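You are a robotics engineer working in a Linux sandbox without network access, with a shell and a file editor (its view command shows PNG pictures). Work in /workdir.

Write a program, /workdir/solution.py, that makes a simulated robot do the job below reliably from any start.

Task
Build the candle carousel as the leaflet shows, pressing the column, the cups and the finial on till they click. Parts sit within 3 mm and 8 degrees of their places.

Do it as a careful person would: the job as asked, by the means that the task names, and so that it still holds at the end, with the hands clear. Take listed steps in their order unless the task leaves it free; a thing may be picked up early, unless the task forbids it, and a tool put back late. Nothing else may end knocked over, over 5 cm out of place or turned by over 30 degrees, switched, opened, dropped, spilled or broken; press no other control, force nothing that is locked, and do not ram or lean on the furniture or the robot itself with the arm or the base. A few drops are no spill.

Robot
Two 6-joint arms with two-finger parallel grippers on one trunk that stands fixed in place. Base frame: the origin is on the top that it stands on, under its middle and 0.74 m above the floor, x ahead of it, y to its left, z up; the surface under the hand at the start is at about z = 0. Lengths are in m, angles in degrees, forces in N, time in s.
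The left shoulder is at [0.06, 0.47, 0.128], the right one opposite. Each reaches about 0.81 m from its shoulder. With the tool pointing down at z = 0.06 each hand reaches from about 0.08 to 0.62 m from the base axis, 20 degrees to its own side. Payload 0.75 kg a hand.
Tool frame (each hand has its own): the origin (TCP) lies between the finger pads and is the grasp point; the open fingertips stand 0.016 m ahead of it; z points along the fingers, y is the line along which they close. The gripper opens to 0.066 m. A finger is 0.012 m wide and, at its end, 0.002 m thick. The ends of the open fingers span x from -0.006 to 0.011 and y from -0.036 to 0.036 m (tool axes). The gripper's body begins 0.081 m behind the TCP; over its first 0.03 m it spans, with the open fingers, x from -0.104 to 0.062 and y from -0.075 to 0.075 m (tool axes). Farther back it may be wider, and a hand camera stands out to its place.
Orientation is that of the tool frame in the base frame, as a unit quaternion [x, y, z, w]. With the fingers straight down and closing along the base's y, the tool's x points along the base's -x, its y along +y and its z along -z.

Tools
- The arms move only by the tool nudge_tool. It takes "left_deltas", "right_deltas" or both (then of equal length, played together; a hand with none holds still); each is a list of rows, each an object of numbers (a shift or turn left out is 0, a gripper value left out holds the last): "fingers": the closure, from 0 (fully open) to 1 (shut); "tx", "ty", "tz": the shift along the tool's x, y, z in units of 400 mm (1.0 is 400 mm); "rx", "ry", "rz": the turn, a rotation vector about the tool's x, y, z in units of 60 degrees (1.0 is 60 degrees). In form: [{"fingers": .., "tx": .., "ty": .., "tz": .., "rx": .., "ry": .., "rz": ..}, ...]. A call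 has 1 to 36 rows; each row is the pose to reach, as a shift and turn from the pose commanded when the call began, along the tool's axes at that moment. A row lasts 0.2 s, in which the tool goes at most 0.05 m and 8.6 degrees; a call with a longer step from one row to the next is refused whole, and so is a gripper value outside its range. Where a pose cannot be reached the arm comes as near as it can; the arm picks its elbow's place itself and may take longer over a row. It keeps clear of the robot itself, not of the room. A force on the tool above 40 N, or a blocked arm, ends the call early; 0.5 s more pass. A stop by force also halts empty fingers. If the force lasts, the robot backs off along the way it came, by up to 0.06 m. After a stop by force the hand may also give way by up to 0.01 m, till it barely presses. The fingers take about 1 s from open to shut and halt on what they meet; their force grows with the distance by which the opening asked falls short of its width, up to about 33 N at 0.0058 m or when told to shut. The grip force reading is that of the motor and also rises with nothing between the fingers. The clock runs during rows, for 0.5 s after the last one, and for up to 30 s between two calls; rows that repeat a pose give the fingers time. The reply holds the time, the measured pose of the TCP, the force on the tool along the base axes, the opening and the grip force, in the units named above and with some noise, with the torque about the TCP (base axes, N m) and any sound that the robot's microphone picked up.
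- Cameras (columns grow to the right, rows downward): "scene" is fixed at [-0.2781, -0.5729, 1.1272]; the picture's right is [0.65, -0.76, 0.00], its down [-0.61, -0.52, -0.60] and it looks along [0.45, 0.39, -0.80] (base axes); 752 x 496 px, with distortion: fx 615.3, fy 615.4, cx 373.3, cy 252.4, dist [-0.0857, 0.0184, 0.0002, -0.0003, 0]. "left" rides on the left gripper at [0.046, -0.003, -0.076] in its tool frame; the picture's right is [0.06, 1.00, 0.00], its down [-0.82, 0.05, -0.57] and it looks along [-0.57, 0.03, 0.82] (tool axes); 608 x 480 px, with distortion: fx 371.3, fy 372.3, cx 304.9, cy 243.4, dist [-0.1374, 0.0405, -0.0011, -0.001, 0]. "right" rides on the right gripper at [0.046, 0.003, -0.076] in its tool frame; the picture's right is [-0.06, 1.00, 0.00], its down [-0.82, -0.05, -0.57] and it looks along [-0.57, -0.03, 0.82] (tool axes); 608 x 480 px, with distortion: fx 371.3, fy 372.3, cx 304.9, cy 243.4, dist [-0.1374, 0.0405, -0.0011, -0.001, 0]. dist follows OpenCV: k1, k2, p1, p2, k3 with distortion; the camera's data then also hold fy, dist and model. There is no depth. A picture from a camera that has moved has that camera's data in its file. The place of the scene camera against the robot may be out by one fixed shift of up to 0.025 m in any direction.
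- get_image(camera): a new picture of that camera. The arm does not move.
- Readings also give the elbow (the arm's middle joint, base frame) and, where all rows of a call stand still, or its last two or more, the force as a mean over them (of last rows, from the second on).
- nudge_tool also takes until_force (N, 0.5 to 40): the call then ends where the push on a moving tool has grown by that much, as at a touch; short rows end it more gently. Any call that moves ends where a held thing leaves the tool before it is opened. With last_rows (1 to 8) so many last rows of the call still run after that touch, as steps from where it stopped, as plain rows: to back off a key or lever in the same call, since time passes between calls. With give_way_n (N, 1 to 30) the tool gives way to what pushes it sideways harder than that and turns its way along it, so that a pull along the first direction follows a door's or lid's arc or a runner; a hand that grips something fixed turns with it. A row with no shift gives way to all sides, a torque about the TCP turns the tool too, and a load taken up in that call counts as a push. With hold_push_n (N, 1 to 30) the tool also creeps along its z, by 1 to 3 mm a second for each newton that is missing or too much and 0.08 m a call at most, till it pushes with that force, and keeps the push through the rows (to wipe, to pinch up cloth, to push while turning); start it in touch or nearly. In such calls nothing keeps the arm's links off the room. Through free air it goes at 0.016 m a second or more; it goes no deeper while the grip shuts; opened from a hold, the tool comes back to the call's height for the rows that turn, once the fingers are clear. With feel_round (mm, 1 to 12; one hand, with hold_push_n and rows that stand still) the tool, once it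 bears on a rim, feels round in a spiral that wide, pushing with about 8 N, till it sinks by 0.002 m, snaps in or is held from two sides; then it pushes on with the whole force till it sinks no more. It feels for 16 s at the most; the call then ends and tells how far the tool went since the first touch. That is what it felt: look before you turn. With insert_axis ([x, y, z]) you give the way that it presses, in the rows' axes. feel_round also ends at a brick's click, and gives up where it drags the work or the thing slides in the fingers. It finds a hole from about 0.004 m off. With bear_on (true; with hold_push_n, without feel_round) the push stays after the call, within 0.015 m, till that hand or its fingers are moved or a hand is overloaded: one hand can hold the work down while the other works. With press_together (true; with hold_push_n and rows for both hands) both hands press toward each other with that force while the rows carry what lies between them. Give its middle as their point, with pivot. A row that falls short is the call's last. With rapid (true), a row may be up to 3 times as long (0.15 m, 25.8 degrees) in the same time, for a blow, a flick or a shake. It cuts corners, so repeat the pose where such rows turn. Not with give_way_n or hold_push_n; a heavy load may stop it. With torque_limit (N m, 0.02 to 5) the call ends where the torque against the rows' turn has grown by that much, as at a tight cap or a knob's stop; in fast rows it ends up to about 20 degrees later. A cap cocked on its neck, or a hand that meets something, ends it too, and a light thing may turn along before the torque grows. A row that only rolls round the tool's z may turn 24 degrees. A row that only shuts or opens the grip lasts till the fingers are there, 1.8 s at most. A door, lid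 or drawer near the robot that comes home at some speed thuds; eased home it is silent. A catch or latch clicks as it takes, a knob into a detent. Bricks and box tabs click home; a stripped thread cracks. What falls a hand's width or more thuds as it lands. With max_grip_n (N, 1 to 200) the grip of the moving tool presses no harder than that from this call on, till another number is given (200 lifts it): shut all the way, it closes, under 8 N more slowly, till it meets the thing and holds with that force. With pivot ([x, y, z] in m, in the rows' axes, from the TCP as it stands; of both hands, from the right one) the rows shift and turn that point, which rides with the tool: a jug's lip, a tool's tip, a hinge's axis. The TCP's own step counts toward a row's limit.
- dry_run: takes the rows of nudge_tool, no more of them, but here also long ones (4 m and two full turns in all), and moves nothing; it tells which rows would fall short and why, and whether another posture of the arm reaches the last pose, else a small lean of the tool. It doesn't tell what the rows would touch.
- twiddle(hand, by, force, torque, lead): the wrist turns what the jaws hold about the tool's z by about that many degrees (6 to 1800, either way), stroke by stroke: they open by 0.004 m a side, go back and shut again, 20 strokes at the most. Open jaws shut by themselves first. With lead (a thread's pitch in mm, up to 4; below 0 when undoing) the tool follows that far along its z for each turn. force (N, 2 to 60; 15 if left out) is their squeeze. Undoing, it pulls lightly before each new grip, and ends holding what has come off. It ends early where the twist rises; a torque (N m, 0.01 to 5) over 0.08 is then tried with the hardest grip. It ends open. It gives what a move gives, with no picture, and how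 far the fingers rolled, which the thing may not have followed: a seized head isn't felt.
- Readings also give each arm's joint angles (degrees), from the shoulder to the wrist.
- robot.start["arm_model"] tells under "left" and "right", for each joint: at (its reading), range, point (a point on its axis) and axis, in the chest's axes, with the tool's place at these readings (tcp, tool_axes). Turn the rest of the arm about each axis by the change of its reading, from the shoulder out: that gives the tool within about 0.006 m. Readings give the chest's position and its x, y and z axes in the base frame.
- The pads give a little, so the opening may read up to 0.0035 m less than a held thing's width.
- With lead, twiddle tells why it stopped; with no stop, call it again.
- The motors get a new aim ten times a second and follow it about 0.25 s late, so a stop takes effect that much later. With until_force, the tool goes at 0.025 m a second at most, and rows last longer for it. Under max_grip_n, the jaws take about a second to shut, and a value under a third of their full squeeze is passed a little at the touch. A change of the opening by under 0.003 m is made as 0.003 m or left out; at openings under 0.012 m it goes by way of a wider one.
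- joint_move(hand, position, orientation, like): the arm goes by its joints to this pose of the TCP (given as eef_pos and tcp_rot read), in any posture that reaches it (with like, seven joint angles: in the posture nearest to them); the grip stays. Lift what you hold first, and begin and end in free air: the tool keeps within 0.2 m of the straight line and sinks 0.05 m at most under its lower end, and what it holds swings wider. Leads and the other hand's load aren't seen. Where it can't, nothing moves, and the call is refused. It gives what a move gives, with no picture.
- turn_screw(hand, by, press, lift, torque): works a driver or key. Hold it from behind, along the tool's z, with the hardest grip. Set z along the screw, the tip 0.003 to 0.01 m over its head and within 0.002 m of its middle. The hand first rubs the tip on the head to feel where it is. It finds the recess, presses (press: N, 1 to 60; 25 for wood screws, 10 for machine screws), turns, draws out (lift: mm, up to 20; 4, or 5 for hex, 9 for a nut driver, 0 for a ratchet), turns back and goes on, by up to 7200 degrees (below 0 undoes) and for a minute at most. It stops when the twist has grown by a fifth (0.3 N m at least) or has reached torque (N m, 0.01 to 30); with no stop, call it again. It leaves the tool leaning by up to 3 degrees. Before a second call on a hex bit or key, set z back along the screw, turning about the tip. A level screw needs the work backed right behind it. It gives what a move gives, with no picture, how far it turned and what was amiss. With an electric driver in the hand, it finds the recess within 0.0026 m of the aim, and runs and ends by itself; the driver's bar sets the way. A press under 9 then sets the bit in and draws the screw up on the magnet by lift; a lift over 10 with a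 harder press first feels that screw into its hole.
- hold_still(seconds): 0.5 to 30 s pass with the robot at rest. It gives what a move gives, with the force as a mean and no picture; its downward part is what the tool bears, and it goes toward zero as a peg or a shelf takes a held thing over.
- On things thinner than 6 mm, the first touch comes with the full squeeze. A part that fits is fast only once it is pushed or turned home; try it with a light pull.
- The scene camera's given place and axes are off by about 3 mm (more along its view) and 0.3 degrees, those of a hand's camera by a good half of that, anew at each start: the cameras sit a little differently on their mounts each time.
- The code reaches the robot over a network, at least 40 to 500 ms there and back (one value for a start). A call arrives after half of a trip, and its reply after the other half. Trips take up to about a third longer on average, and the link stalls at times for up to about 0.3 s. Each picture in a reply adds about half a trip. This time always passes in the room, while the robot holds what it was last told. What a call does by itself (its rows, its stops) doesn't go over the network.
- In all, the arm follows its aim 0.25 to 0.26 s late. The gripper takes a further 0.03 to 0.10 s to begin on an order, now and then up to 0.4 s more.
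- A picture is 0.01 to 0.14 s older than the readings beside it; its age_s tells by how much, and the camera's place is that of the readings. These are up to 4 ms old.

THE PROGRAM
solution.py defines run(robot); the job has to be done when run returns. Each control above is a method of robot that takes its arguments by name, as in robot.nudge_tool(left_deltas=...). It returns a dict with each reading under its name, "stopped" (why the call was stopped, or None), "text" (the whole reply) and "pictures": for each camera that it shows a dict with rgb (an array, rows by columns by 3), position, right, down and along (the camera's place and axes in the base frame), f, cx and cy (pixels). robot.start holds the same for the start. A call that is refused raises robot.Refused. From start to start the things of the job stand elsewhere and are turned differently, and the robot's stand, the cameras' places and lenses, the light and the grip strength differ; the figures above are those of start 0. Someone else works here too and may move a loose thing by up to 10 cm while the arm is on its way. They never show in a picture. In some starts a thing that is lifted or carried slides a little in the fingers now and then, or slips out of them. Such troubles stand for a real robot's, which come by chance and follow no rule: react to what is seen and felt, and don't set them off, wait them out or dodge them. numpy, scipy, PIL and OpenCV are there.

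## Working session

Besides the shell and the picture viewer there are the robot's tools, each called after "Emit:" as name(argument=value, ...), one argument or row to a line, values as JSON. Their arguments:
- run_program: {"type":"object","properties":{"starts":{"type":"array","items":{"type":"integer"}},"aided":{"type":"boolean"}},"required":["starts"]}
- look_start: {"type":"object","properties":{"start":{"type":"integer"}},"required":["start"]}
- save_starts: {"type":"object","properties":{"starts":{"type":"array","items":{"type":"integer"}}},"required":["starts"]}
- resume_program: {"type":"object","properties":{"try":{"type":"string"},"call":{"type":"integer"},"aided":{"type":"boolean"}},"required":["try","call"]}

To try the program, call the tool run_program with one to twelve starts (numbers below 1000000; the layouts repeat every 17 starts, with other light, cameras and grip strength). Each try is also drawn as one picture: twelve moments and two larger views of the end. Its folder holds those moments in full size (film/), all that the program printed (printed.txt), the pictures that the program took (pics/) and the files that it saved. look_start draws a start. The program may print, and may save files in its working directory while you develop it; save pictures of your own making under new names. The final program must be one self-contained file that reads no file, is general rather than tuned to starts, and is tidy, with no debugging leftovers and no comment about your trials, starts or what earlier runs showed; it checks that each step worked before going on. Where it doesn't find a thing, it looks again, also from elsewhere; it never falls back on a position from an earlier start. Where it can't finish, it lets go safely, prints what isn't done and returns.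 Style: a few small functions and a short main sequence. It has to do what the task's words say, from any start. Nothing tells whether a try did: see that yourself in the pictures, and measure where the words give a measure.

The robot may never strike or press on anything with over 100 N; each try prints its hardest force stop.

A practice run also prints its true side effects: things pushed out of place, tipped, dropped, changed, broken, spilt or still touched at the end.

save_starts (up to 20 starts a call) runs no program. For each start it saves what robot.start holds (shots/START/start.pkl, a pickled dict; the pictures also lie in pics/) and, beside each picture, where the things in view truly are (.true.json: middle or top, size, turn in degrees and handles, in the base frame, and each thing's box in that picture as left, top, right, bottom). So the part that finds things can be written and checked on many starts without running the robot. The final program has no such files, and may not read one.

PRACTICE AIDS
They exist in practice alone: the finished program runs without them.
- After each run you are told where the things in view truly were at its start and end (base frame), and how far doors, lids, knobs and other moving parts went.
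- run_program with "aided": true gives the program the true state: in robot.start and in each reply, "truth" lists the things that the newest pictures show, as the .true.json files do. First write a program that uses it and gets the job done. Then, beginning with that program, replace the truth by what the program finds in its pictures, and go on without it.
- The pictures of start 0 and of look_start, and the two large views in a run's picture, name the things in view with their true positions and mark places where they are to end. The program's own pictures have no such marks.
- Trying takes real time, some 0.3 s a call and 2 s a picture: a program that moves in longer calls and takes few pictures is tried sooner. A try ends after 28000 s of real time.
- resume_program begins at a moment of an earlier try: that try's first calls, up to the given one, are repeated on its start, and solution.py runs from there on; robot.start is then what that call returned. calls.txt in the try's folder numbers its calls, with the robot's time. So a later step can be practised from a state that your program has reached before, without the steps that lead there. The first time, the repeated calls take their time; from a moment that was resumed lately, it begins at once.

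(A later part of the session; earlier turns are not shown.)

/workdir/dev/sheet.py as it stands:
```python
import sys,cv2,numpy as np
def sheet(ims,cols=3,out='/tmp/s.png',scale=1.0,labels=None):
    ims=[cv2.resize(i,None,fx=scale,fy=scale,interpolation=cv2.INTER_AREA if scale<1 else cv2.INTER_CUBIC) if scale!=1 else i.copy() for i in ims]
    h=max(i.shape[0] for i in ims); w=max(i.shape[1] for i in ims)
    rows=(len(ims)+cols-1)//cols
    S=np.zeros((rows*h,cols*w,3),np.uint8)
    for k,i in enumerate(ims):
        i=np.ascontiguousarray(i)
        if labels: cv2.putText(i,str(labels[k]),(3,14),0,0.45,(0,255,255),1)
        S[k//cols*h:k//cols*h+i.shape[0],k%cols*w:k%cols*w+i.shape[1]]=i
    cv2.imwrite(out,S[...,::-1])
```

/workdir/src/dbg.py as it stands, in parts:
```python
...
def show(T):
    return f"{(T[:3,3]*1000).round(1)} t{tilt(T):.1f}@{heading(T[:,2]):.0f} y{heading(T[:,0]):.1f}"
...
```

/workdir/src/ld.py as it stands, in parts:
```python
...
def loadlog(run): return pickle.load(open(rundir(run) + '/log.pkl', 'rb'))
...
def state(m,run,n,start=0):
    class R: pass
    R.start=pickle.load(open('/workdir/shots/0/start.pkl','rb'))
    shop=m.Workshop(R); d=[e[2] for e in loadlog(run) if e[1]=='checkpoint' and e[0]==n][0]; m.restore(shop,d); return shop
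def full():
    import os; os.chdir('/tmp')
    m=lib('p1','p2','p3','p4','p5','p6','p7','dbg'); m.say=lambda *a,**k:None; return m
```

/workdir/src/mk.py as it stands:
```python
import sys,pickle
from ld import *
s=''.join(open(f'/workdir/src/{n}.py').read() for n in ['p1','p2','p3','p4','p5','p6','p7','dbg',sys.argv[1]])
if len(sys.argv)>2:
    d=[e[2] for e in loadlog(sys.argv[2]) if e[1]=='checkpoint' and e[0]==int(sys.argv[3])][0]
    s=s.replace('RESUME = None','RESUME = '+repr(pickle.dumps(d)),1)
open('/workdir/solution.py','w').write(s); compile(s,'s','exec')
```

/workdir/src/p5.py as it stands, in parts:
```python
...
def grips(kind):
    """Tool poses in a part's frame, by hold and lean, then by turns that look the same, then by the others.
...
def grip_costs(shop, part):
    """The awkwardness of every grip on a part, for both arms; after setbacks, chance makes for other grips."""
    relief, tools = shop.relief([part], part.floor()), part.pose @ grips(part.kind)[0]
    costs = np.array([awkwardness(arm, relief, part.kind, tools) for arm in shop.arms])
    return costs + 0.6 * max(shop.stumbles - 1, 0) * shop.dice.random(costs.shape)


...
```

```bash
cd /workdir/runs/019_start0; grep -v "  down" say.txt | cut -c1-200 | head -42; cd /workdir/src; cat > t24.py <<'E'
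from ld import *
m=full()
L=loadlog('019_start0'); ns=[e[0] for e in L if e[1]=='checkpoint']; print(ns)
shop=state(m,'019_start0',ns[-1]); seat=shop.steps[5][0]; part=[p for p in shop.loose if p.kind is m.FINIAL][0]
print(m.show(part.pose), shop.kit)
tools,ranks=m.grips(m.FINIAL); lean=np.degrees(np.arctan2(-tools[:,0,0,2,0],-tools[:,0,0,2,2])).round()
a=m.grip_costs(shop,part); b=m.grip_costs(shop,seat)
for i in np.argsort(lean): print(lean[i],ranks[i],a[:,i].min((1,2)),b[:,i].min((1,2)))
E
OMP_NUM_THREADS=1 python t24.py
```

```text
[901 0s] TURN 30 0.1117717884877122 left [316.5 -12.1 204.4] t5.2@120 y114.1
[906 1384s] host hub 0.80 0.60 [-0.4  2.2 -0.2] [329.2 -38.8 187.6] t2.5@141 y83.7 1
[917 1402s] host hub 0.70 0.58 [ 1.2  1.1 -0.3] [329.  -38.5 187.3] t2.9@-150 y110.4 1
[917 1402s] checkpoint
[917 1402s] MOVE vane left from [403.6 199.3  38.6] t3.3@-38 y0.1 to [357.3 -28.2 206.8] t0.6@-98 y20.4 True lean 30
[920 1408s] refit vane 0.94 0.90 [-0.7  1.7  1.9] [402.9 201.1  40.5] t2.3@7 y-0.1
[923 1411s] refit vane 0.91 0.90 [ 0.1 -0.8 -0.9] [403.  200.2  39.6] t2.1@2 y0.2
[928 1416s] grasp err [ 0.9 -0.8  0.3] [2.6, -1.0, -0.5] [ 25.5  13.9 108.4  37.   50.9 -85.8]
[931 1420s] hold vane 0.94 0.79 1 open 0.0109 [ 0.1  0.  -1. ] [-0.1 -0.7 -0. ]
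[931 1420s] to [357.3 -28.2 206.8] t0.6@-98 y20.4 True
[933 1423s] hold vane 0.85 0.79 1 open 0.0109 [ 0.2 -0.  -0.4] [ 0.  -0.1  0. ]
[933 1423s] host hub 0.69 0.17 [-0.1  0.8  0.5] [328.9 -37.6 187.8] t3.0@-122 y110.1 1
[936 1426s] hold vane 0.88 0.78 1 open 0.0109 [ 0.1  0.1 -0.3] [-0.1  0.2 -0. ]
[936 1426s] host hub 0.67 0.12 [-0.1 -0.2 -0. ] [328.8 -37.8 187.8] t2.8@-129 y110.2 1
[937 1427s] hover [0. 0.] [ 0.   0.3 23.8] [ 56.   26.9  50.    9.   74.5 -13.1]
[952 1443s] touch vane True [0.  0.6] 3.6
[957 1449s] host hub 0.79 0.42 [-0.6 -1.3 -0.2] [328.2 -39.1 187.6] t2.7@48 y122.8 3
[957 1449s] examine vane 0.97 0.84 [ 0.2 -0.7 -0.6] 0.3
[957 1449s] checkpoint
[957 1449s] detour inf 101.0 0
[957 1449s] SETBACK no hand can bring a finial to its seat
[957 1449s] checkpoint
[966 1471s] host star base 0.84 0.47 [ 0.3 -0.1  0.1] [328.9 -39.5  12.5] t0.3@122 y-0.1 1
[966 1471s] examine candle 0.97 0.40 [-0.1  0.3 -0.1] 0.3
[966 1471s] examine candle 0.94 0.47 [-0.1  0.3 -0. ] 0.4
[966 1471s] examine candle 0.98 0.38 [-0. -0.  0.] 0.1
[966 1471s] examine candle 0.93 0.77 [-0.1  1.2 -1.3] 0.5
[966 1471s] examine candle 0.94 0.36 [-0.2 -0.1 -0.1] 1.0
[966 1471s] host hub 0.78 0.69 [-0.4 -0.3 -0.8] [327.9 -39.7 186.9] t2.6@48 y122.9 1
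[966 1471s] examine vane 0.99 0.73 [ 0.5 -0.2  0.1] 1.9
[966 1471s] examine vane 0.93 0.85 [ 0.3 -0.3  0.8] 2.0
[966 1471s] examine vane 0.93 0.75 [ 0.7 -0.3 -0.2] 0.9
[966 1471s] examine vane 0.91 0.74 [ 0.5  0.1 -0.1] 0.4
[966 1471s] examine vane 0.97 0.84 [ 0.7 -0.2 -0.1] 0.5
[966 1471s] examine vane 0.94 0.73 [-0.1 -0.3  0.6] 0.9
[966 1471s] examine finial 0.34 0.85 [-0.8  0.4 -0.9] 2.5
[966 1471s] checkpoint
[966 1471s] detour inf 101.0 0
[966 1471s] SETBACK no hand can bring a finial to its seat
[966 1471s] checkpoint
[976 1497s] host star base 0.87 0.39 [-0.2  0.  -0.2] [328.7 -39.4  12.3] t0.3@120 y-0.0 1
[976 1497s] examine candle 0.96 0.46 [ 0.3 -0.3 -0.8] 0.1
[917, 957, 957, 966, 966, 976, 976, 986, 986, 997, 997, 1009, 1009, 1018, 1018, 1029]
[492.4  38.   21.7] t83.2@-10 y-10.3 [ 0.3 -0. ]
-180.0 [100.] [inf inf] [inf inf]
-165.0 [100.] [inf inf] [inf inf]
-150.0 [100.] [inf inf] [inf inf]
-135.0 [100.] [inf inf] [inf inf]
-120.0 [100.] [inf inf] [inf inf]
-105.0 [100.] [inf inf] [inf inf]
-90.0 [100.] [inf inf] [inf inf]
-75.0 [100.] [inf inf] [0.5 1.4]
-68.0 [1.1] [inf inf] [0.2 0.5]
-60.0 [0.7] [inf inf] [0.3 0.5]
-52.0 [0.9] [inf inf] [0.8 0.1]
-45.0 [0.8] [inf inf] [0.3 0.5]
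-30.0 [1.] [inf inf] [1. 1.]
-15.0 [0.7] [inf inf] [inf 1.9]
0.0 [0.] [inf inf] [inf inf]
15.0 [0.2] [inf inf] [inf 1.1]
30.0 [0.4] [inf inf] [0.4 0.2]
45.0 [0.6] [inf inf] [1.4 0.2]
52.0 [1.] [inf inf] [1.3 0.4]
60.0 [0.8] [inf inf] [1.1 0.6]
68.0 [1.2] [inf inf] [1.1 1.7]
75.0 [100.] [inf inf] [1.6 0.3]
90.0 [100.] [inf inf] [inf inf]
105.0 [100.] [inf inf] [inf inf]
120.0 [100.] [inf inf] [inf inf]
135.0 [100.] [inf inf] [inf inf]
150.0 [100.7] [inf inf] [inf inf]
165.0 [100.3] [inf inf] [inf inf]
```

```bash
cd /workdir/src; python mk.py x3
```

```text
(no output)
```

Emit:
run_program(
  starts=[340,345,348,351,354,355],
)

```text
start 340: the program ran to its end; ended at 2657 s after 1658 calls; force stops 4, the hardest at 41 N; side effects: none; picture: runs/020_start340/film.png
truly, at the start (base frame, m): star base middle [0.337, -0.042, 0.03], turned -90.0 degrees; carousel candle middle [0.303, 0.321, 0.059], turned -90.0 degrees; carousel candle middle [0.303, 0.277, 0.059], turned -90.0 degrees; carousel candle middle [0.303, 0.233, 0.059], turned -90.0 degrees; carousel candle middle [0.303, 0.189, 0.059], turned -90.0 degrees; carousel candle middle [0.303, 0.145, 0.059], turned -90.0 degrees; fan hub middle [0.468, -0.177, 0.033], turned -90.0 degrees; fan vane middle [0.443, 0.32, 0.041], turned 0.0 degrees; fan vane middle [0.443, 0.258, 0.041], turned 0.0 degrees; fan vane middle [0.443, 0.196, 0.041], turned 0.0 degrees; fan vane middle [0.443, -0.28, 0.041], turned 0.0 degrees; fan vane middle [0.443, -0.342, 0.041], turned 0.0 degrees; fan vane middle [0.443, -0.404, 0.041], turned 0.0 degrees; centre column middle [0.394, 0.115, 0.027], turned -168.0 degrees; candle cup middle [0.166, -0.192, 0.015], turned 157.0 degrees; candle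 cup middle [0.371, -0.212, 0.027], turned 55.0 degrees
truly, at the end (base frame, m): star base middle [0.34, -0.038, 0.03], turned -91.0 degrees; carousel candle middle [0.262, -0.087, 0.086], turned 39.0 degrees; carousel candle middle [0.359, 0.042, 0.086], turned -81.0 degrees; carousel candle middle [0.264, 0.013, 0.086], turned -27.0 degrees; carousel candle middle [0.415, -0.04, 0.086], turned -5.0 degrees; fan hub middle [0.332, -0.038, 0.207], turned -98.0 degrees; fan vane middle [0.341, 0.033, 0.204], turned 82.0 degrees; fan vane middle [0.397, -0.011, 0.203], turned 22.0 degrees; fan vane middle [0.275, 0.006, 0.207], turned 142.0 degrees; fan vane middle [0.387, -0.082, 0.204], turned -38.0 degrees; fan vane middle [0.266, -0.065, 0.209], turned -158.0 degrees; fan vane middle [0.322, -0.108, 0.207], turned -98.0 degrees; centre column middle [0.331, -0.038, 0.124], turned 44.0 degrees; candle cup middle [0.359, 0.041, 0.049], turned 88.0 degrees; candle cup middle [0.356, -0.119, 0.049], turned -90.0 degrees; candle cup middle [0.264, 0.013, 0.049], turned -126.0 degrees
Setback: a finial is not where it was
Setback: the right arm was stopped: stopped in row 2 (right hand): the force on the tool passed its limit at 41 N (the readings are from after the stop); the commanded pose is now the measured one
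Setback: the right arm was stopped: stopped in row 2 (right hand): the force on the tool passed its limit at 40 N (the readings are from after the stop); the commanded pose is now the measured one
Setback: a cup is not where it was
Setback: the right arm was stopped: stopped in row 2 (right hand): the force on the tool passed its limit at 40 N (the readings are from after the stop); the commanded pose is now the measured one
Setback: the right arm was stopped: stopped in row 2 (right hand): the force on the tool passed its limit at 40 N (the readings are from after the stop); the commanded pose is now the measured one
Setback: the vane does not go into its seat
Setback: the vane does not go into its seat
The carousel is built.

start 345: the program ran to its end; ended at 2562 s after 2021 calls; force stops 0; side effects: carousel finial is still touched; picture: runs/020_start345/film.png
truly, at the start (base frame, m): star base middle [0.337, 0.008, 0.03], turned -90.0 degrees; carousel candle middle [0.303, 0.371, 0.059], turned -90.0 degrees; carousel candle middle [0.303, 0.327, 0.059], turned -90.0 degrees; carousel candle middle [0.303, 0.283, 0.059], turned -90.0 degrees; carousel candle middle [0.303, 0.239, 0.059], turned -90.0 degrees; carousel candle middle [0.303, 0.195, 0.059], turned -90.0 degrees; fan hub middle [0.468, -0.127, 0.033], turned -90.0 degrees; fan vane middle [0.443, 0.37, 0.041], turned 0.0 degrees; fan vane middle [0.443, 0.308, 0.04], turned 0.0 degrees; fan vane middle [0.443, 0.246, 0.041], turned 0.0 degrees; fan vane middle [0.443, -0.23, 0.041], turned 0.0 degrees; fan vane middle [0.443, -0.292, 0.041], turned 0.0 degrees; fan vane middle [0.443, -0.354, 0.041], turned 0.0 degrees; centre column middle [0.512, -0.049, 0.024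], turned 16.0 degrees; candle cup middle [0.169, -0.3, 0.015], turned -100.0 degrees; candle cup middle [0.326, -0.16, 0.027], turned -152.0 degrees
truly, at the end (base frame, m): star base middle [0.337, 0.007, 0.03], turned -90.0 degrees; carousel candle middle [0.412, 0.007, 0.087], turned 22.0 degrees; carousel candle middle [0.353, 0.087, 0.086], turned -179.0 degrees; carousel candle middle [0.259, 0.056, 0.086], turned -157.0 degrees; carousel candle middle [0.261, -0.043, 0.087], turned 100.0 degrees; carousel candle middle [0.355, -0.073, 0.086], turned -150.0 degrees; fan hub middle [0.328, 0.008, 0.207], turned -109.0 degrees; fan vane middle [0.398, 0.021, 0.204], turned 10.0 degrees; fan vane middle [0.282, 0.062, 0.204], turned 131.0 degrees; fan vane middle [0.351, 0.075, 0.202], turned 71.0 degrees; fan vane middle [0.258, -0.005, 0.207], turned -169.0 degrees; fan vane middle [0.304, -0.059, 0.209], turned -109.0 degrees; fan vane middle [0.374, -0.047, 0.208], turned -50.0 degrees; centre column middle [0.328, 0.007, 0.124], turned 95.0 degrees; candle cup middle [0.412, 0.008, 0.049], turned 0.0 degrees; candle cup middle [0.26, -0.042, 0.049], turned -143.0 degrees
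Setback: the column does not go into its seat
Setback: the right arm does not reach that far
Setback: the cup does not go into its seat
Setback: the vane does not go into its seat
Setback: the finial does not go into its seat
Setback: the finial does not go into its seat
Setback: the finial does not go into its seat
Setback: the finial cannot be set down as it is held
Setback: the finial does not go into its seat
Setback: the finial does not go into its seat
Setback: the finial cannot be set down as it is held
Setback: the finial does not go into its seat
Not fitted: finial

start 348: the program ran to its end; ended at 4200 s after 2274 calls; force stops 0; side effects: none; picture: runs/020_start348/film.png
truly, at the start (base frame, m): star base middle [0.337, 0.008, 0.03], turned -90.0 degrees; carousel candle middle [0.303, 0.371, 0.059], turned -90.0 degrees; carousel candle middle [0.303, 0.327, 0.059], turned -90.0 degrees; carousel candle middle [0.303, 0.283, 0.059], turned -90.0 degrees; carousel candle middle [0.303, 0.239, 0.059], turned -90.0 degrees; carousel candle middle [0.303, 0.195, 0.059], turned -90.0 degrees; fan hub middle [0.468, -0.127, 0.033], turned -90.0 degrees; fan vane middle [0.443, 0.37, 0.041], turned 0.0 degrees; fan vane middle [0.443, 0.308, 0.041], turned 0.0 degrees; fan vane middle [0.443, 0.246, 0.041], turned 0.0 degrees; fan vane middle [0.443, -0.23, 0.041], turned 0.0 degrees; fan vane middle [0.443, -0.292, 0.041], turned 0.0 degrees; fan vane middle [0.443, -0.354, 0.041], turned 0.0 degrees; centre column middle [0.424, 0.183, 0.027], turned 164.0 degrees; candle cup middle [0.24, -0.261, 0.027], turned 166.0 degrees; candle cup middle [0.37, -0.148, 0.027], turned 65.0 degrees
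truly, at the end (base frame, m): star base middle [0.337, 0.007, 0.03], turned -90.0 degrees; carousel candle middle [0.354, -0.072, 0.086], turned 65.0 degrees; carousel candle middle [0.353, 0.087, 0.087], turned -83.0 degrees; carousel candle middle [0.26, -0.042, 0.086], turned -166.0 degrees; carousel candle middle [0.259, 0.057, 0.086], turned -49.0 degrees; carousel candle middle [0.411, 0.007, 0.086], turned -23.0 degrees; fan hub middle [0.273, 0.451, 0.021], turned 144.0 degrees; fan vane middle [0.207, 0.423, 0.02], turned -156.0 degrees; fan vane middle [0.33, 0.41, 0.02], turned -36.0 degrees; fan vane middle [0.259, 0.399, 0.02], turned -160.0 degrees; fan vane middle [0.215, 0.493, 0.02], turned 144.0 degrees; fan vane middle [0.418, 0.169, 0.025], turned 0.0 degrees; fan vane middle [0.278, 0.522, 0.02], turned 87.0 degrees; centre column middle [0.327, 0.007, 0.124], turned 46.0 degrees; candle cup middle [0.26, -0.042, 0.049], turned 84.0 degrees; candle cup middle [0.411, 0.007, 0.049], turned 138.0 degrees
Setback: a finial is not where it was
Setback: the candle does not go into its seat
Setback: a hub is not where it was
Setback: the finial does not go into its seat
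Setback: the finial is not in the hand
Setback: the hub is not where it was
Setback: a vane is not where it was
Setback: no hub is to be seen
Setback: no hub is to be seen
Setback: no hub is to be seen
Setback: no hub is to be seen
Not fitted: hub, vane, vane, vane, vane, vane, vane, finial

start 351: the program ran to its end; ended at 433 s after 256 calls; force stops 0; side effects: none; picture: runs/020_start351/film.png
truly, at the start (base frame, m): star base middle [0.337, 0.008, 0.03], turned -90.0 degrees; carousel candle middle [0.303, 0.371, 0.059], turned -90.0 degrees; carousel candle middle [0.303, 0.327, 0.059], turned -90.0 degrees; carousel candle middle [0.303, 0.283, 0.059], turned -90.0 degrees; carousel candle middle [0.303, 0.239, 0.059], turned -90.0 degrees; carousel candle middle [0.303, 0.195, 0.059], turned -90.0 degrees; fan hub middle [0.468, -0.127, 0.033], turned -90.0 degrees; fan vane middle [0.443, 0.37, 0.041], turned 0.0 degrees; fan vane middle [0.443, 0.308, 0.04], turned 0.0 degrees; fan vane middle [0.443, 0.246, 0.041], turned 0.0 degrees; fan vane middle [0.443, -0.23, 0.041], turned 0.0 degrees; fan vane middle [0.443, -0.292, 0.041], turned 0.0 degrees; fan vane middle [0.443, -0.354, 0.041], turned 0.0 degrees; centre column middle [0.4, 0.18, 0.026], turned 70.0 degrees; candle cup middle [0.294, -0.141, 0.027], turned 18.0 degrees; candle cup middle [0.323, -0.215, 0.027], turned -90.0 degrees
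truly, at the end (base frame, m): star base middle [0.337, 0.008, 0.03], turned -90.0 degrees; carousel candle middle [0.303, 0.283, 0.059], turned -90.0 degrees; carousel candle middle [0.303, 0.239, 0.059], turned -90.0 degrees; carousel candle middle [0.303, 0.195, 0.059], turned -90.0 degrees; fan hub middle [0.468, -0.127, 0.033], turned -90.0 degrees; fan vane middle [0.443, 0.37, 0.041], turned 0.0 degrees; fan vane middle [0.443, 0.308, 0.041], turned 0.0 degrees; fan vane middle [0.443, 0.246, 0.041], turned 0.0 degrees; fan vane middle [0.443, -0.23, 0.041], turned 0.0 degrees; fan vane middle [0.443, -0.292, 0.041], turned 0.0 degrees; fan vane middle [0.443, -0.354, 0.041], turned 0.0 degrees; centre column middle [0.328, 0.008, 0.124], turned 57.0 degrees; candle cup middle [0.294, -0.141, 0.027], turned 18.0 degrees; candle cup middle [0.323, -0.215, 0.027], turned -90.0 degrees; candle cup middle [0.2, -0.356, 0.018], turned -76.0 degrees; candle cup middle [0.331, -0.356, 0.027], turned 71.0 degrees
Setback: the cup is not in the hand
Setback: the right arm does not reach that far
Setback: the right arm does not reach that far
Setback: the right arm has no free way
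Setback: the right arm has no free way
Setback: the right arm has no free way
Setback: the right arm has no free way
Setback: the right arm has no free way
Not fitted: cup, cup, cup, cup, cup, candle, candle, candle, candle, candle, hub, vane, vane, vane, vane, vane, vane, finial

start 354: the program ran to its end; ended at 1644 s after 1109 calls; force stops 0; side effects: none; picture: runs/020_start354/film.png
truly, at the start (base frame, m): star base middle [0.337, 0.008, 0.03], turned -90.0 degrees; carousel candle middle [0.303, 0.371, 0.059], turned -90.0 degrees; carousel candle middle [0.303, 0.327, 0.059], turned -90.0 degrees; carousel candle middle [0.303, 0.283, 0.059], turned -90.0 degrees; carousel candle middle [0.303, 0.239, 0.059], turned -90.0 degrees; carousel candle middle [0.303, 0.195, 0.059], turned -90.0 degrees; fan hub middle [0.468, -0.127, 0.033], turned -90.0 degrees; fan vane middle [0.443, 0.37, 0.041], turned 0.0 degrees; fan vane middle [0.443, 0.308, 0.04], turned 0.0 degrees; fan vane middle [0.443, 0.246, 0.041], turned 0.0 degrees; fan vane middle [0.443, -0.23, 0.041], turned 0.0 degrees; fan vane middle [0.443, -0.292, 0.041], turned 0.0 degrees; fan vane middle [0.443, -0.354, 0.041], turned 0.0 degrees; centre column middle [0.503, 0.054, 0.026], turned -12.0 degrees; candle cup middle [0.201, -0.345, 0.015], turned 162.0 degrees; candle cup middle [0.342, -0.153, 0.027], turned -37.0 degrees
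truly, at the end (base frame, m): star base middle [0.338, 0.008, 0.03], turned -90.0 degrees; carousel candle middle [0.26, 0.057, 0.086], turned 60.0 degrees; carousel candle middle [0.261, -0.042, 0.086], turned 84.0 degrees; carousel candle middle [0.355, 0.089, 0.087], turned 13.0 degrees; carousel candle middle [0.412, 0.009, 0.087], turned 136.0 degrees; carousel candle middle [0.356, -0.071, 0.087], turned -142.0 degrees; fan hub middle [0.328, 0.008, 0.207], turned -81.0 degrees; fan vane middle [0.384, 0.052, 0.208], turned 39.0 degrees; fan vane middle [0.262, 0.034, 0.203], turned 159.0 degrees; fan vane middle [0.317, 0.078, 0.206], turned 99.0 degrees; fan vane middle [0.339, -0.062, 0.206], turned -81.0 degrees; fan vane middle [0.395, -0.017, 0.208], turned -21.0 degrees; fan vane middle [0.273, -0.037, 0.203], turned -141.0 degrees; centre column middle [0.328, 0.008, 0.124], turned -50.0 degrees; candle cup middle [0.26, 0.057, 0.049], turned -40.0 degrees; candle cup middle [0.355, -0.072, 0.049], turned -21.0 degrees
Setback: a column is not where it was
Setback: no hand can bring a column to its seat
Setback: the right arm was stopped: stopped in row 6 (right hand): the held thing left the tool; the commanded pose is now the measured one
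Setback: a cup is not where it was
The carousel is built.

start 355: the program ran to its end; ended at 2174 s after 1424 calls; force stops 0; side effects: none; picture: runs/020_start355/film.png
truly, at the start (base frame, m): star base middle [0.333, 0.053, 0.03], turned -91.0 degrees; carousel candle middle [0.304, 0.416, 0.059], turned -91.0 degrees; carousel candle middle [0.303, 0.372, 0.059], turned -91.0 degrees; carousel candle middle [0.302, 0.328, 0.059], turned -91.0 degrees; carousel candle middle [0.302, 0.284, 0.059], turned -91.0 degrees; carousel candle middle [0.301, 0.24, 0.059], turned -91.0 degrees; fan hub middle [0.462, -0.084, 0.033], turned -91.0 degrees; fan vane middle [0.444, 0.413, 0.041], turned -1.0 degrees; fan vane middle [0.443, 0.351, 0.04], turned -1.0 degrees; fan vane middle [0.442, 0.289, 0.041], turned -1.0 degrees; fan vane middle [0.436, -0.187, 0.041], turned -1.0 degrees; fan vane middle [0.435, -0.249, 0.041], turned -1.0 degrees; fan vane middle [0.434, -0.311, 0.041], turned -1.0 degrees; centre column middle [0.44, 0.21, 0.027], turned -65.0 degrees; candle cup middle [0.238, -0.19, 0.027], turned 90.0 degrees; candle cup middle [0.329, -0.135, 0.027], turned -64.0 degrees
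truly, at the end (base frame, m): star base middle [0.332, 0.053, 0.03], turned -91.0 degrees; carousel candle middle [0.256, 0.103, 0.087], turned -144.0 degrees; carousel candle middle [0.35, 0.133, 0.086], turned -132.0 degrees; carousel candle middle [0.347, -0.027, 0.087], turned -89.0 degrees; carousel candle middle [0.407, 0.052, 0.086], turned -124.0 degrees; carousel candle middle [0.254, 0.005, 0.086], turned -3.0 degrees; fan hub middle [0.323, 0.053, 0.207], turned -149.0 degrees; fan vane middle [0.262, 0.016, 0.206], turned -149.0 degrees; fan vane middle [0.384, 0.09, 0.206], turned 31.0 degrees; fan vane middle [0.322, 0.124, 0.206], turned 91.0 degrees; fan vane middle [0.386, 0.019, 0.206], turned -29.0 degrees; fan vane middle [0.261, 0.087, 0.206], turned 151.0 degrees; fan vane middle [0.325, -0.018, 0.206], turned -89.0 degrees; centre column middle [0.323, 0.053, 0.124], turned 54.0 degrees; candle cup middle [0.348, -0.027, 0.049], turned 160.0 degrees; candle cup middle [0.256, 0.103, 0.049], turned -177.0 degrees
Setback: no candle is to be seen
Setback: the vane does not go into its seat
Setback: the right arm does not reach that far
Setback: the finial does not go into its seat
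The carousel is built.
```

```bash
cd /workdir/runs; for s in 340 354 355 345 348; do echo == $s; awk '/MOVE finial/{p=1} /MOVE (cup|candle|hub|vane|column)|TURN/{p=0} p' 020_start$s/say.txt | grep -v "  down\|examine\|checkpoint\|search\|host star" | cut -c1-170 | head -32; done
```

```text
== 340
[146 306s] MOVE finial left from [493.2  38.4  21.6] t83.1@-10 y-10.2 to [409.6  91.4  21. ] t82.6@57 y56.9 False lean 105
[150 320s] refit finial 1.00 0.99 [ 1.1  0.8 -0.1] [494.3  39.2  21.5] t83.0@-10 y-9.7
[153 323s] refit finial 1.00 0.99 [ 0.1 -0.  -0.2] [494.4  39.2  21.2] t82.9@-10 y-13.2
[157 329s] grasp err [-1.  -0.7 -1.5] [-4.6, 3.6, -0.8] [ 48.3  50.5  48.7 -15.1  63.7  43.5]
[160 333s] hold finial 1.00 0.57 1 open 0.0202 [ 0.4  0.1 -1.4] [-0.   0.5 -0.1]
[160 333s] to [409.6  91.4  21. ] t82.6@57 y56.9 False
[163 339s] hold finial 1.00 0.57 1 open 0.0202 [ 0.1  0.1 -0.4] [0. 0. 0.]
[173 353s] refit finial 0.15 0.13 [-1.4 -0.9 -0.6] [408.2  90.5  20.4] t83.0@57 y57.0
[173 353s] SETBACK a finial is not where it was
[193 405s] detour 29.422583007601375 20 17
[508 906s] MOVE finial left from [411.1  95.7  29.4] t108.3@56 y-124.5 to [488.1  95.4  21. ] t82.6@105 y104.9 False lean 90
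[509 919s] NOTE nudge_tool  ['stops so far: 2, the hardest at 41 N']
[510 920s] NOTE nudge_tool  ['stops so far: 2, the hardest at 41 N']
[511 924s] NOTE nudge_tool  ['stops so far: 2, the hardest at 41 N']
[512 925s] NOTE nudge_tool  ['stops so far: 2, the hardest at 41 N']
[513 925s] refit finial 1.00 0.99 [ 0.3 -0.2 -0.9] [411.4  95.5  28.5] t107.4@56 y-125.1
[514 928s] NOTE nudge_tool  ['stops so far: 2, the hardest at 41 N']
[515 929s] NOTE nudge_tool  ['stops so far: 2, the hardest at 41 N']
[516 929s] refit finial 1.00 0.99 [-0.1 -0.1 -0.3] [411.3  95.4  28.1] t106.9@56 y-124.0
[517 931s] NOTE nudge_tool  ['stops so far: 2, the hardest at 41 N']
[518 932s] NOTE nudge_tool  ['stops so far: 2, the hardest at 41 N']
[519 934s] NOTE nudge_tool  ['stops so far: 2, the hardest at 41 N']
[520 935s] NOTE nudge_tool  ['stops so far: 2, the hardest at 41 N']
[520 935s] grasp err [ 0.3  0.1 -1.2] [-1.2, 1.4, 0.8] [37.9 35.7 75.7 18.5 68.4 86.5]
[521 937s] NOTE nudge_tool  ['stops so far: 2, the hardest at 41 N']
[522 939s] NOTE nudge_tool  ['stops so far: 2, the hardest at 41 N']
[523 939s] hold finial 1.00 0.61 1 open 0.02 [-0.3  0.1 -1. ] [-0.  -0.1  0. ]
[523 939s] to [488.1  95.4  21. ] t82.6@105 y104.9 False
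[524 943s] NOTE nudge_tool  ['stops so far: 2, the hardest at 41 N']
[525 945s] NOTE nudge_tool  ['stops so far: 2, the hardest at 41 N']
[526 945s] hold finial 0.99 0.61 1 open 0.02 [-0.   0.1 -0.1] [ 0.   0.1 -0.1]
[527 947s] NOTE nudge_tool  ['stops so far: 2, the hardest at 41 N']
== 354
[209 422s] MOVE finial right from [456.6 -11.3  21.5] t82.0@0 y0.2 to [ 261.9 -157.5   21. ] t82.6@-55 y-55.1 False lean 105
[213 434s] refit finial 1.00 0.99 [ 1.  -0.7  0.1] [457.6 -12.   21.6] t82.8@0 y-0.4
[216 437s] refit finial 1.00 0.99 [-0.1 -0.1  0.1] [457.5 -12.   21.6] t82.8@0 y3.8
[221 443s] grasp err [-0.2 -0.1 -0.8] [-4.0, -5.7, -0.1] [ 53.5  52.1  46.7 -18.7  68.9  58.2]
[224 446s] hold finial 1.00 0.55 1 open 0.0203 [-0.6 -0.1 -0.4] [0.  1.  0.2]
[224 446s] to [ 261.9 -157.5   21. ] t82.6@-55 y-55.1 False
[227 452s] hold finial 0.94 0.56 1 open 0.0203 [ 0.2 -0.1 -0.2] [ 0.  -0.9  0.2]
[237 463s] refit finial 1.00 0.99 [-0.1  1.3 -0.5] [ 261.8 -156.3   20.5] t82.6@-55 y-56.3
[1059 1566s] MOVE finial right from [ 261.8 -156.3   20.5] t82.6@-55 y-54.9 to [326.5   9.5 221.4] t2.6@159 y8.2 True lean -60
[1065 1579s] refit finial 1.00 0.99 [-0.9  1.8  0.3] [ 260.8 -154.5   20.8] t84.5@-55 y-54.5
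[1068 1582s] refit finial 0.99 0.99 [0.  0.2 0.2] [ 260.9 -154.3   21. ] t84.9@-55 y-58.6
[1071 1586s] grasp err [ 0.5 -0.2 -0. ] [0.7, 0.3, 0.4] [  41.5   12.4  118.3   32.6   51.3 -104.9]
[1074 1590s] hold finial 0.95 0.48 1 open 0.02 [-0.9  0.2 -0.3] [-0.7  1.1 -1.2]
[1074 1590s] to [326.5   9.5 221.4] t2.6@159 y8.2 True
[1077 1598s] hold finial 0.99 0.48 1 open 0.02 [ 0.3  0.2 -0.1] [-0.7  0.  -1.1]
[1077 1598s] host hub 0.77 0.44 [ 0.  -0.3  0.5] [328.    8.7 187.9] t2.9@156 y8.5 1
[1080 1601s] hold finial 0.96 0.47 1 open 0.02 [ 0.1  0.3 -0.4] [-0.8  0.  -1.3]
[1080 1601s] host hub 0.89 0.18 [-0.1  0.7 -0.8] [327.9   9.4 187.1] t2.5@173 y8.3 1
[1081 1603s] hover [0. 0.] [ 0.2 -0.2 14.7] [42.7 31.2 55.9 56.  87.8 94.5]
[1091 1613s] NOTE nudge_tool  ['heard: snap']
[1091 1613s] touch finial True [ 0.1 -0. ] 8.0
[1103 1632s] host hub 0.89 0.71 [ 0.5 -0.3  1. ] [328.2   9.5 187.5] t2.8@-167 y8.9 1
== 355
[232 669s] MOVE finial left from [366.  221.1  29.6] t107.5@27 y-152.6 to [257.9 185.3  30. ] t112.5@57 y-123.0 False lean 150
[236 679s] refit finial 0.98 0.73 [ 0.6 -0.1 -1.4] [366.6 221.   28.2] t107.1@28 y-152.7
[239 682s] refit finial 1.00 0.71 [-0.6 -0.5  0.6] [366.  220.5  28.8] t107.0@28 y-152.4
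[249 692s] grasp err [-5.2 -2.3 -4.4] [-5.9, 0.3, 24.3] [ 57.4  19.  114.9 -55.6  57.2 121.9]
[252 696s] hold finial 0.86 0.66 1 open 0.0202 [-0.  -0.6 -0.8] [-1.3  2.1 -0.7]
[252 696s] to [257.9 185.3  30. ] t112.5@57 y-123.0 False
[255 699s] hold finial 0.41 0.64 20 open 0.0199 [-1.  -0.2 -0.5] [-0.4 -0.5 -0.2]
[260 705s] refit finial 0.67 0.99 [ 1.6  5.5 -0.4] [259.4 190.8  29.6] t109.5@53 y-123.9
[575 1122s] MOVE finial left from [259.4 190.8  29.6] t109.5@53 y-127.3 to [239.8 -89.9  21. ] t82.6@-65 y-64.8 False lean 120
[578 1136s] refit finial 0.68 0.99 [-1.2  0.6 -1.4] [258.2 191.4  28.2] t104.3@47 y-127.7
[581 1139s] refit finial 1.00 0.99 [-1.1  0.4 -7.4] [257.1 191.8  20.8] t83.9@44 y43.7
[587 1147s] grasp err [ 0.2 -0.5 -0.4] [-0.4, -0.9, 1.3] [ 70.3  17.3 114.4 -35.5  67.7 134. ]
[590 1150s] hold finial 0.93 0.52 1 open 0.0202 [ 0.7  0.5 -1.2] [ 0.4 -1.6  0.7]
[590 1150s] to [239.8 -89.9  21. ] t82.6@-65 y-64.8 False
[594 1158s] hold finial 0.82 0.52 1 open 0.02 [ 0.   1.1 -0.7] [ 1.  -0.2  1.9]
[612 1177s] refit finial 1.00 0.99 [ 0.6 -0.2 -0.4] [240.4 -90.   20.7] t82.7@-69 y-67.1
[1197 1875s] MOVE finial right from [240.4 -90.   20.7] t82.7@-69 y-68.7 to [320.9  51.  221.9] t2.9@91 y2.9 True lean 45
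[1202 1885s] refit finial 1.00 0.99 [-1.1 -0.2 -0.3] [239.3 -90.3  20.4] t83.7@-69 y-70.3
[1205 1888s] refit finial 1.00 0.99 [-0.1 -0.2  0.1] [239.2 -90.5  20.5] t84.3@-69 y-70.3
[1208 1892s] grasp err [-0.5  0.   0.5] [-1.0, -2.6, 2.5] [ 45.3  14.1 123.3  60.4  42.   67.2]
[1211 1895s] hold finial 0.98 0.68 1 open 0.0203 [ 1.1 -0.1  0.7] [-0.1 -0.8  0.1]
[1211 1895s] to [320.9  51.  221.9] t2.9@91 y2.9 True
[1214 1903s] hold finial 0.94 0.67 1 open 0.0203 [-0.2 -0.1  0.3] [-0.2 -0.4  0.2]
[1214 1903s] host hub 0.84 0.29 [ 0.7 -0.8  0.8] [321.6  48.5 188.8] t2.8@89 y2.9 1
[1217 1906s] hold finial 0.88 0.67 1 open 0.0203 [-0.2 -0.1  0.8] [-0.3 -0.   0.3]
[1217 1906s] host hub 0.69 0.15 [-0.1  0.5 -0.1] [321.5  49.  188.6] t2.7@90 y2.9 1
[1217 1906s] hover [0. 0.] [-0.8 -0.3 17.9] [ 55.   25.   55.2  28.1  69.5 -45.2]
[1231 1920s] touch finial False [-0.5 -0.5] 16.7
[1234 1923s] hold finial 0.14 0.75 20 open 0.0166 [ 0.3 -0.1  8.2] [  0.  -22.2  -0. ]
[1234 1923s] host hub 0.73 0.13 [ 0.1  0.4 -0.3] [321.6  49.4 188.3] t1.7@46 y2.6 1
[1234 1923s] SETBACK the right arm does not reach that far
[1244 1940s] host hub 0.83 0.70 [-1.1  0.6 -0.6] [320.4  49.8 187.6] t1.7@43 y2.6 1
== 345
[261 391s] MOVE finial left from [491.4 198.2  23.8] t85.4@-44 y-44.4 to [473.5 110.   21. ] t82.6@104 y104.2 False lean 90
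[267 411s] refit finial 0.99 0.99 [ 0.9 -0.1 -0.5] [492.4 198.1  23.3] t83.9@-45 y-46.8
[270 414s] refit finial 1.00 0.99 [ 0.1 -0.  -0.6] [492.4 198.1  22.7] t83.1@-45 y-48.9
[275 420s] grasp err [ 1.1 -0.2  1.4] [-3.3, 1.9, 0.0] [ 32.1  36.7  73.4   2.   63.7 -13.2]
[278 423s] hold finial 1.00 0.61 1 open 0.0202 [0.2 0.1 0.3] [ 0.   0.2 -0.4]
[278 423s] to [473.5 110.   21. ] t82.6@104 y104.2 False
[282 431s] hold finial 0.98 0.61 1 open 0.0202 [ 0.1 -0.  -0.8] [ 0.  -0.2 -0.5]
[294 444s] refit finial 0.99 0.99 [-2.1 -1.6  0.7] [471.4 108.3  21.8] t82.3@106 y108.0
[1445 1824s] MOVE finial left from [471.4 108.3  21.8] t82.3@106 y105.5 to [323.3  10.8 222.1] t2.6@72 y-17.0 True lean -60
[1449 1830s] refit finial 1.00 0.99 [ 0.1 -1.5  1.2] [471.5 106.8  22.9] t83.9@105 y104.0
[1452 1833s] refit finial 1.00 0.99 [ 0.1 -0.1 -0. ] [471.6 106.7  22.9] t83.9@105 y109.4
[1457 1838s] grasp err [-0.   0.2 -0.1] [-3.4, 2.5, 0.8] [ 34.5  30.9  86.8  22.5  46.1 -53.9]
[1460 1842s] hold finial 0.95 0.51 1 open 0.0202 [ 0.2  0.  -0.1] [0.3 0.9 0.6]
[1460 1842s] to [323.3  10.8 222.1] t2.6@72 y-17.0 True
[1463 1849s] hold finial 0.91 0.50 1 open 0.0202 [ 0.3  0.  -0.3] [0.3 0.5 0.5]
[1463 1849s] host hub 0.80 0.40 [ 0.  -0.  -0.6] [322.8   9.3 187.5] t2.9@73 y-17.0 1
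[1466 1852s] hold finial 0.94 0.50 1 open 0.0202 [-0.3  0.   0. ] [ 0.4 -0.5  0.6]
[1466 1852s] host hub 0.90 0.20 [ 0.2 -0.1  0.3] [323.    9.3 187.8] t2.5@74 y-17.0 1
[1467 1854s] hover [0. 0.] [-0.6  0.2 18.5] [39.7 23.  72.  62.7 80.8 89. ]
[1483 1870s] touch finial False [-0.2  0.5] 21.7
[1486 1873s] hold finial 0.77 0.51 11 open 0.0191 [ 6.8 -0.1 -3. ] [0.6 1.5 1.1]
[1486 1873s] host hub 0.86 0.19 [-0.2 -0.1 -0.3] [322.9   9.2 187.5] t2.8@70 y-17.1 1
[1494 1881s] hover [ 0. -1.] [-0.6  1.  18.3] [39.5 24.8 70.9 63.  82.7 89.4]
[1512 1899s] touch finial False [-0.6  0.5] 38.6
[1515 1902s] hold finial 0.85 0.55 3 open 0.0187 [-0.4 -0.4 -1.1] [ 1.5 -4.1  1.9]
[1515 1902s] host hub 0.90 0.21 [ 0.2 -0.   0.4] [323.1   9.2 187.9] t2.5@50 y-18.3 1
[1523 1911s] hover [ 1.5 -0.5] [-0.8 -0.2 18.1] [39.8 25.1 69.8 61.9 82.6 91.1]
[1540 1928s] touch finial False [0.4 0.6] 35.5
[1541 1930s] SETBACK the finial does not go into its seat
[1554 1958s] host hub 0.76 0.71 [0.1 0.1 0.7] [322.9   9.5 187.8] t2.4@-26 y-19.4 1
[1558 1969s] hold finial 1.00 0.55 1 open 0.0187 [ 0.7 -0.  -1.2] [0.5 0.5 0.9]
[1558 1969s] to [400.5 134.7  21. ] t82.6@88 y87.6 False
== 348
[153 316s] MOVE finial left from [506.8 -17.6  21.6] t82.9@156 y155.9 to [429.1 148.5  21. ] t82.6@47 y47.2 False lean -52
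[157 327s] refit finial 1.00 0.99 [ 1.3  0.4 -0.5] [508.  -17.1  21.1] t84.4@155 y157.2
[160 330s] refit finial 0.99 0.99 [ 0.5 -0.4 -0.5] [508.5 -17.5  20.6] t84.6@155 y159.9
[165 337s] grasp err [1.  0.2 0.7] [-4.4, 5.2, 1.3] [ 52.6  46.5  61.3 -21.4  44.5  39.4]
[168 341s] hold finial 0.97 0.47 1 open 0.0202 [0.  0.  0.6] [0.3 0.3 0.3]
[168 341s] to [429.1 148.5  21. ] t82.6@47 y47.2 False
[172 349s] hold finial 1.00 0.48 1 open 0.0202 [-0.1 -0.  -0.2] [ 0.3 -0.4  0.4]
[183 363s] refit finial 0.22 0.99 [-2.8 -6.1  2.6] [426.3 142.4  23.6] t81.8@48 y48.9
[183 363s] SETBACK a finial is not where it was
[202 407s] detour 2.3586368419360477 20 17
[202 407s] MOVE finial left from [426.2 161.9  27.5] t109.1@39 y-141.2 to [443.9 107.2  21. ] t82.6@53 y53.0 False lean 105
[205 417s] refit finial 1.00 0.99 [-0.3 -0.4 -0. ] [425.9 161.6  27.5] t107.2@39 y-141.2
[208 420s] refit finial 1.00 0.99 [-0.  -0.1 -0.3] [425.8 161.5  27.2] t106.7@39 y-138.9
[211 425s] grasp err [-0.8  0.2  0.5] [0.4, -0.3, 0.1] [36.8 31.7 82.1  1.7 66.4 75. ]
[214 428s] hold finial 0.98 0.59 1 open 0.0202 [-0.1  0.2 -0.8] [0.1 0.3 0.2]
[214 428s] to [443.9 107.2  21. ] t82.6@53 y53.0 False
[217 432s] hold finial 0.98 0.58 1 open 0.0202 [-0.   0.2 -0.2] [0.1 0.3 0.2]
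[229 447s] refit finial 1.00 0.99 [-0.   1.1 -0.3] [443.8 108.3  20.8] t82.7@52 y53.4
[1253 1839s] MOVE finial left from [443.8 108.3  20.8] t82.7@52 y52.4 to [327.7   6.8 221.5] t2.1@162 y4.0 True lean -45
[1258 1852s] refit finial 1.00 0.99 [-1.2 -2.   0.4] [442.6 106.3  21.1] t84.3@52 y49.1
[1261 1855s] refit finial 0.96 0.99 [-0.1 -0.1  0.1] [442.4 106.2  21.2] t84.5@52 y51.3
[1264 1860s] grasp err [ 0.4  0.  -0.5] [-2.7, 1.5, 0.4] [  27.3   45.3   66.1   39.5   80.3 -111.4]
[1267 1863s] hold finial 0.94 0.49 1 open 0.0202 [ 0.9  0.4 -0.4] [-0.4  0.5 -0.4]
[1267 1863s] to [327.7   6.8 221.5] t2.1@162 y4.0 True
[1270 1870s] hold finial 0.95 0.49 1 open 0.0202 [-0.1  0.3  0.2] [-0.5 -0.  -0.5]
[1270 1870s] host hub 0.85 0.36 [ 0.8 -0.5  0.9] [329.7   5.9 188.4] t2.7@158 y3.9 1
[1273 1873s] hold finial 0.93 0.49 1 open 0.0202 [ 0.1  0.3 -0.4] [-0.4 -0.  -0.4]
[1273 1873s] host hub 0.83 0.25 [ 0.2  0.1 -1. ] [329.9   6.  187.4] t2.9@160 y4.2 1
[1273 1873s] hover [0. 0.] [ 0.2  0.2 19. ] [  76.3   23.3   62.8  -45.2   82.2 -102.9]
[1288 1892s] touch finial False [1.  0.3] 16.0
[1291 1895s] hold finial 0.77 0.58 1 open 0.0181 [ 8.5  0.1 -3. ] [0.1 5.5 0.1]
[1291 1895s] host hub 0.96 0.21 [-0.3 -0.3  0.1] [329.6   5.8 187.6] t2.8@131 y1.8 1
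```

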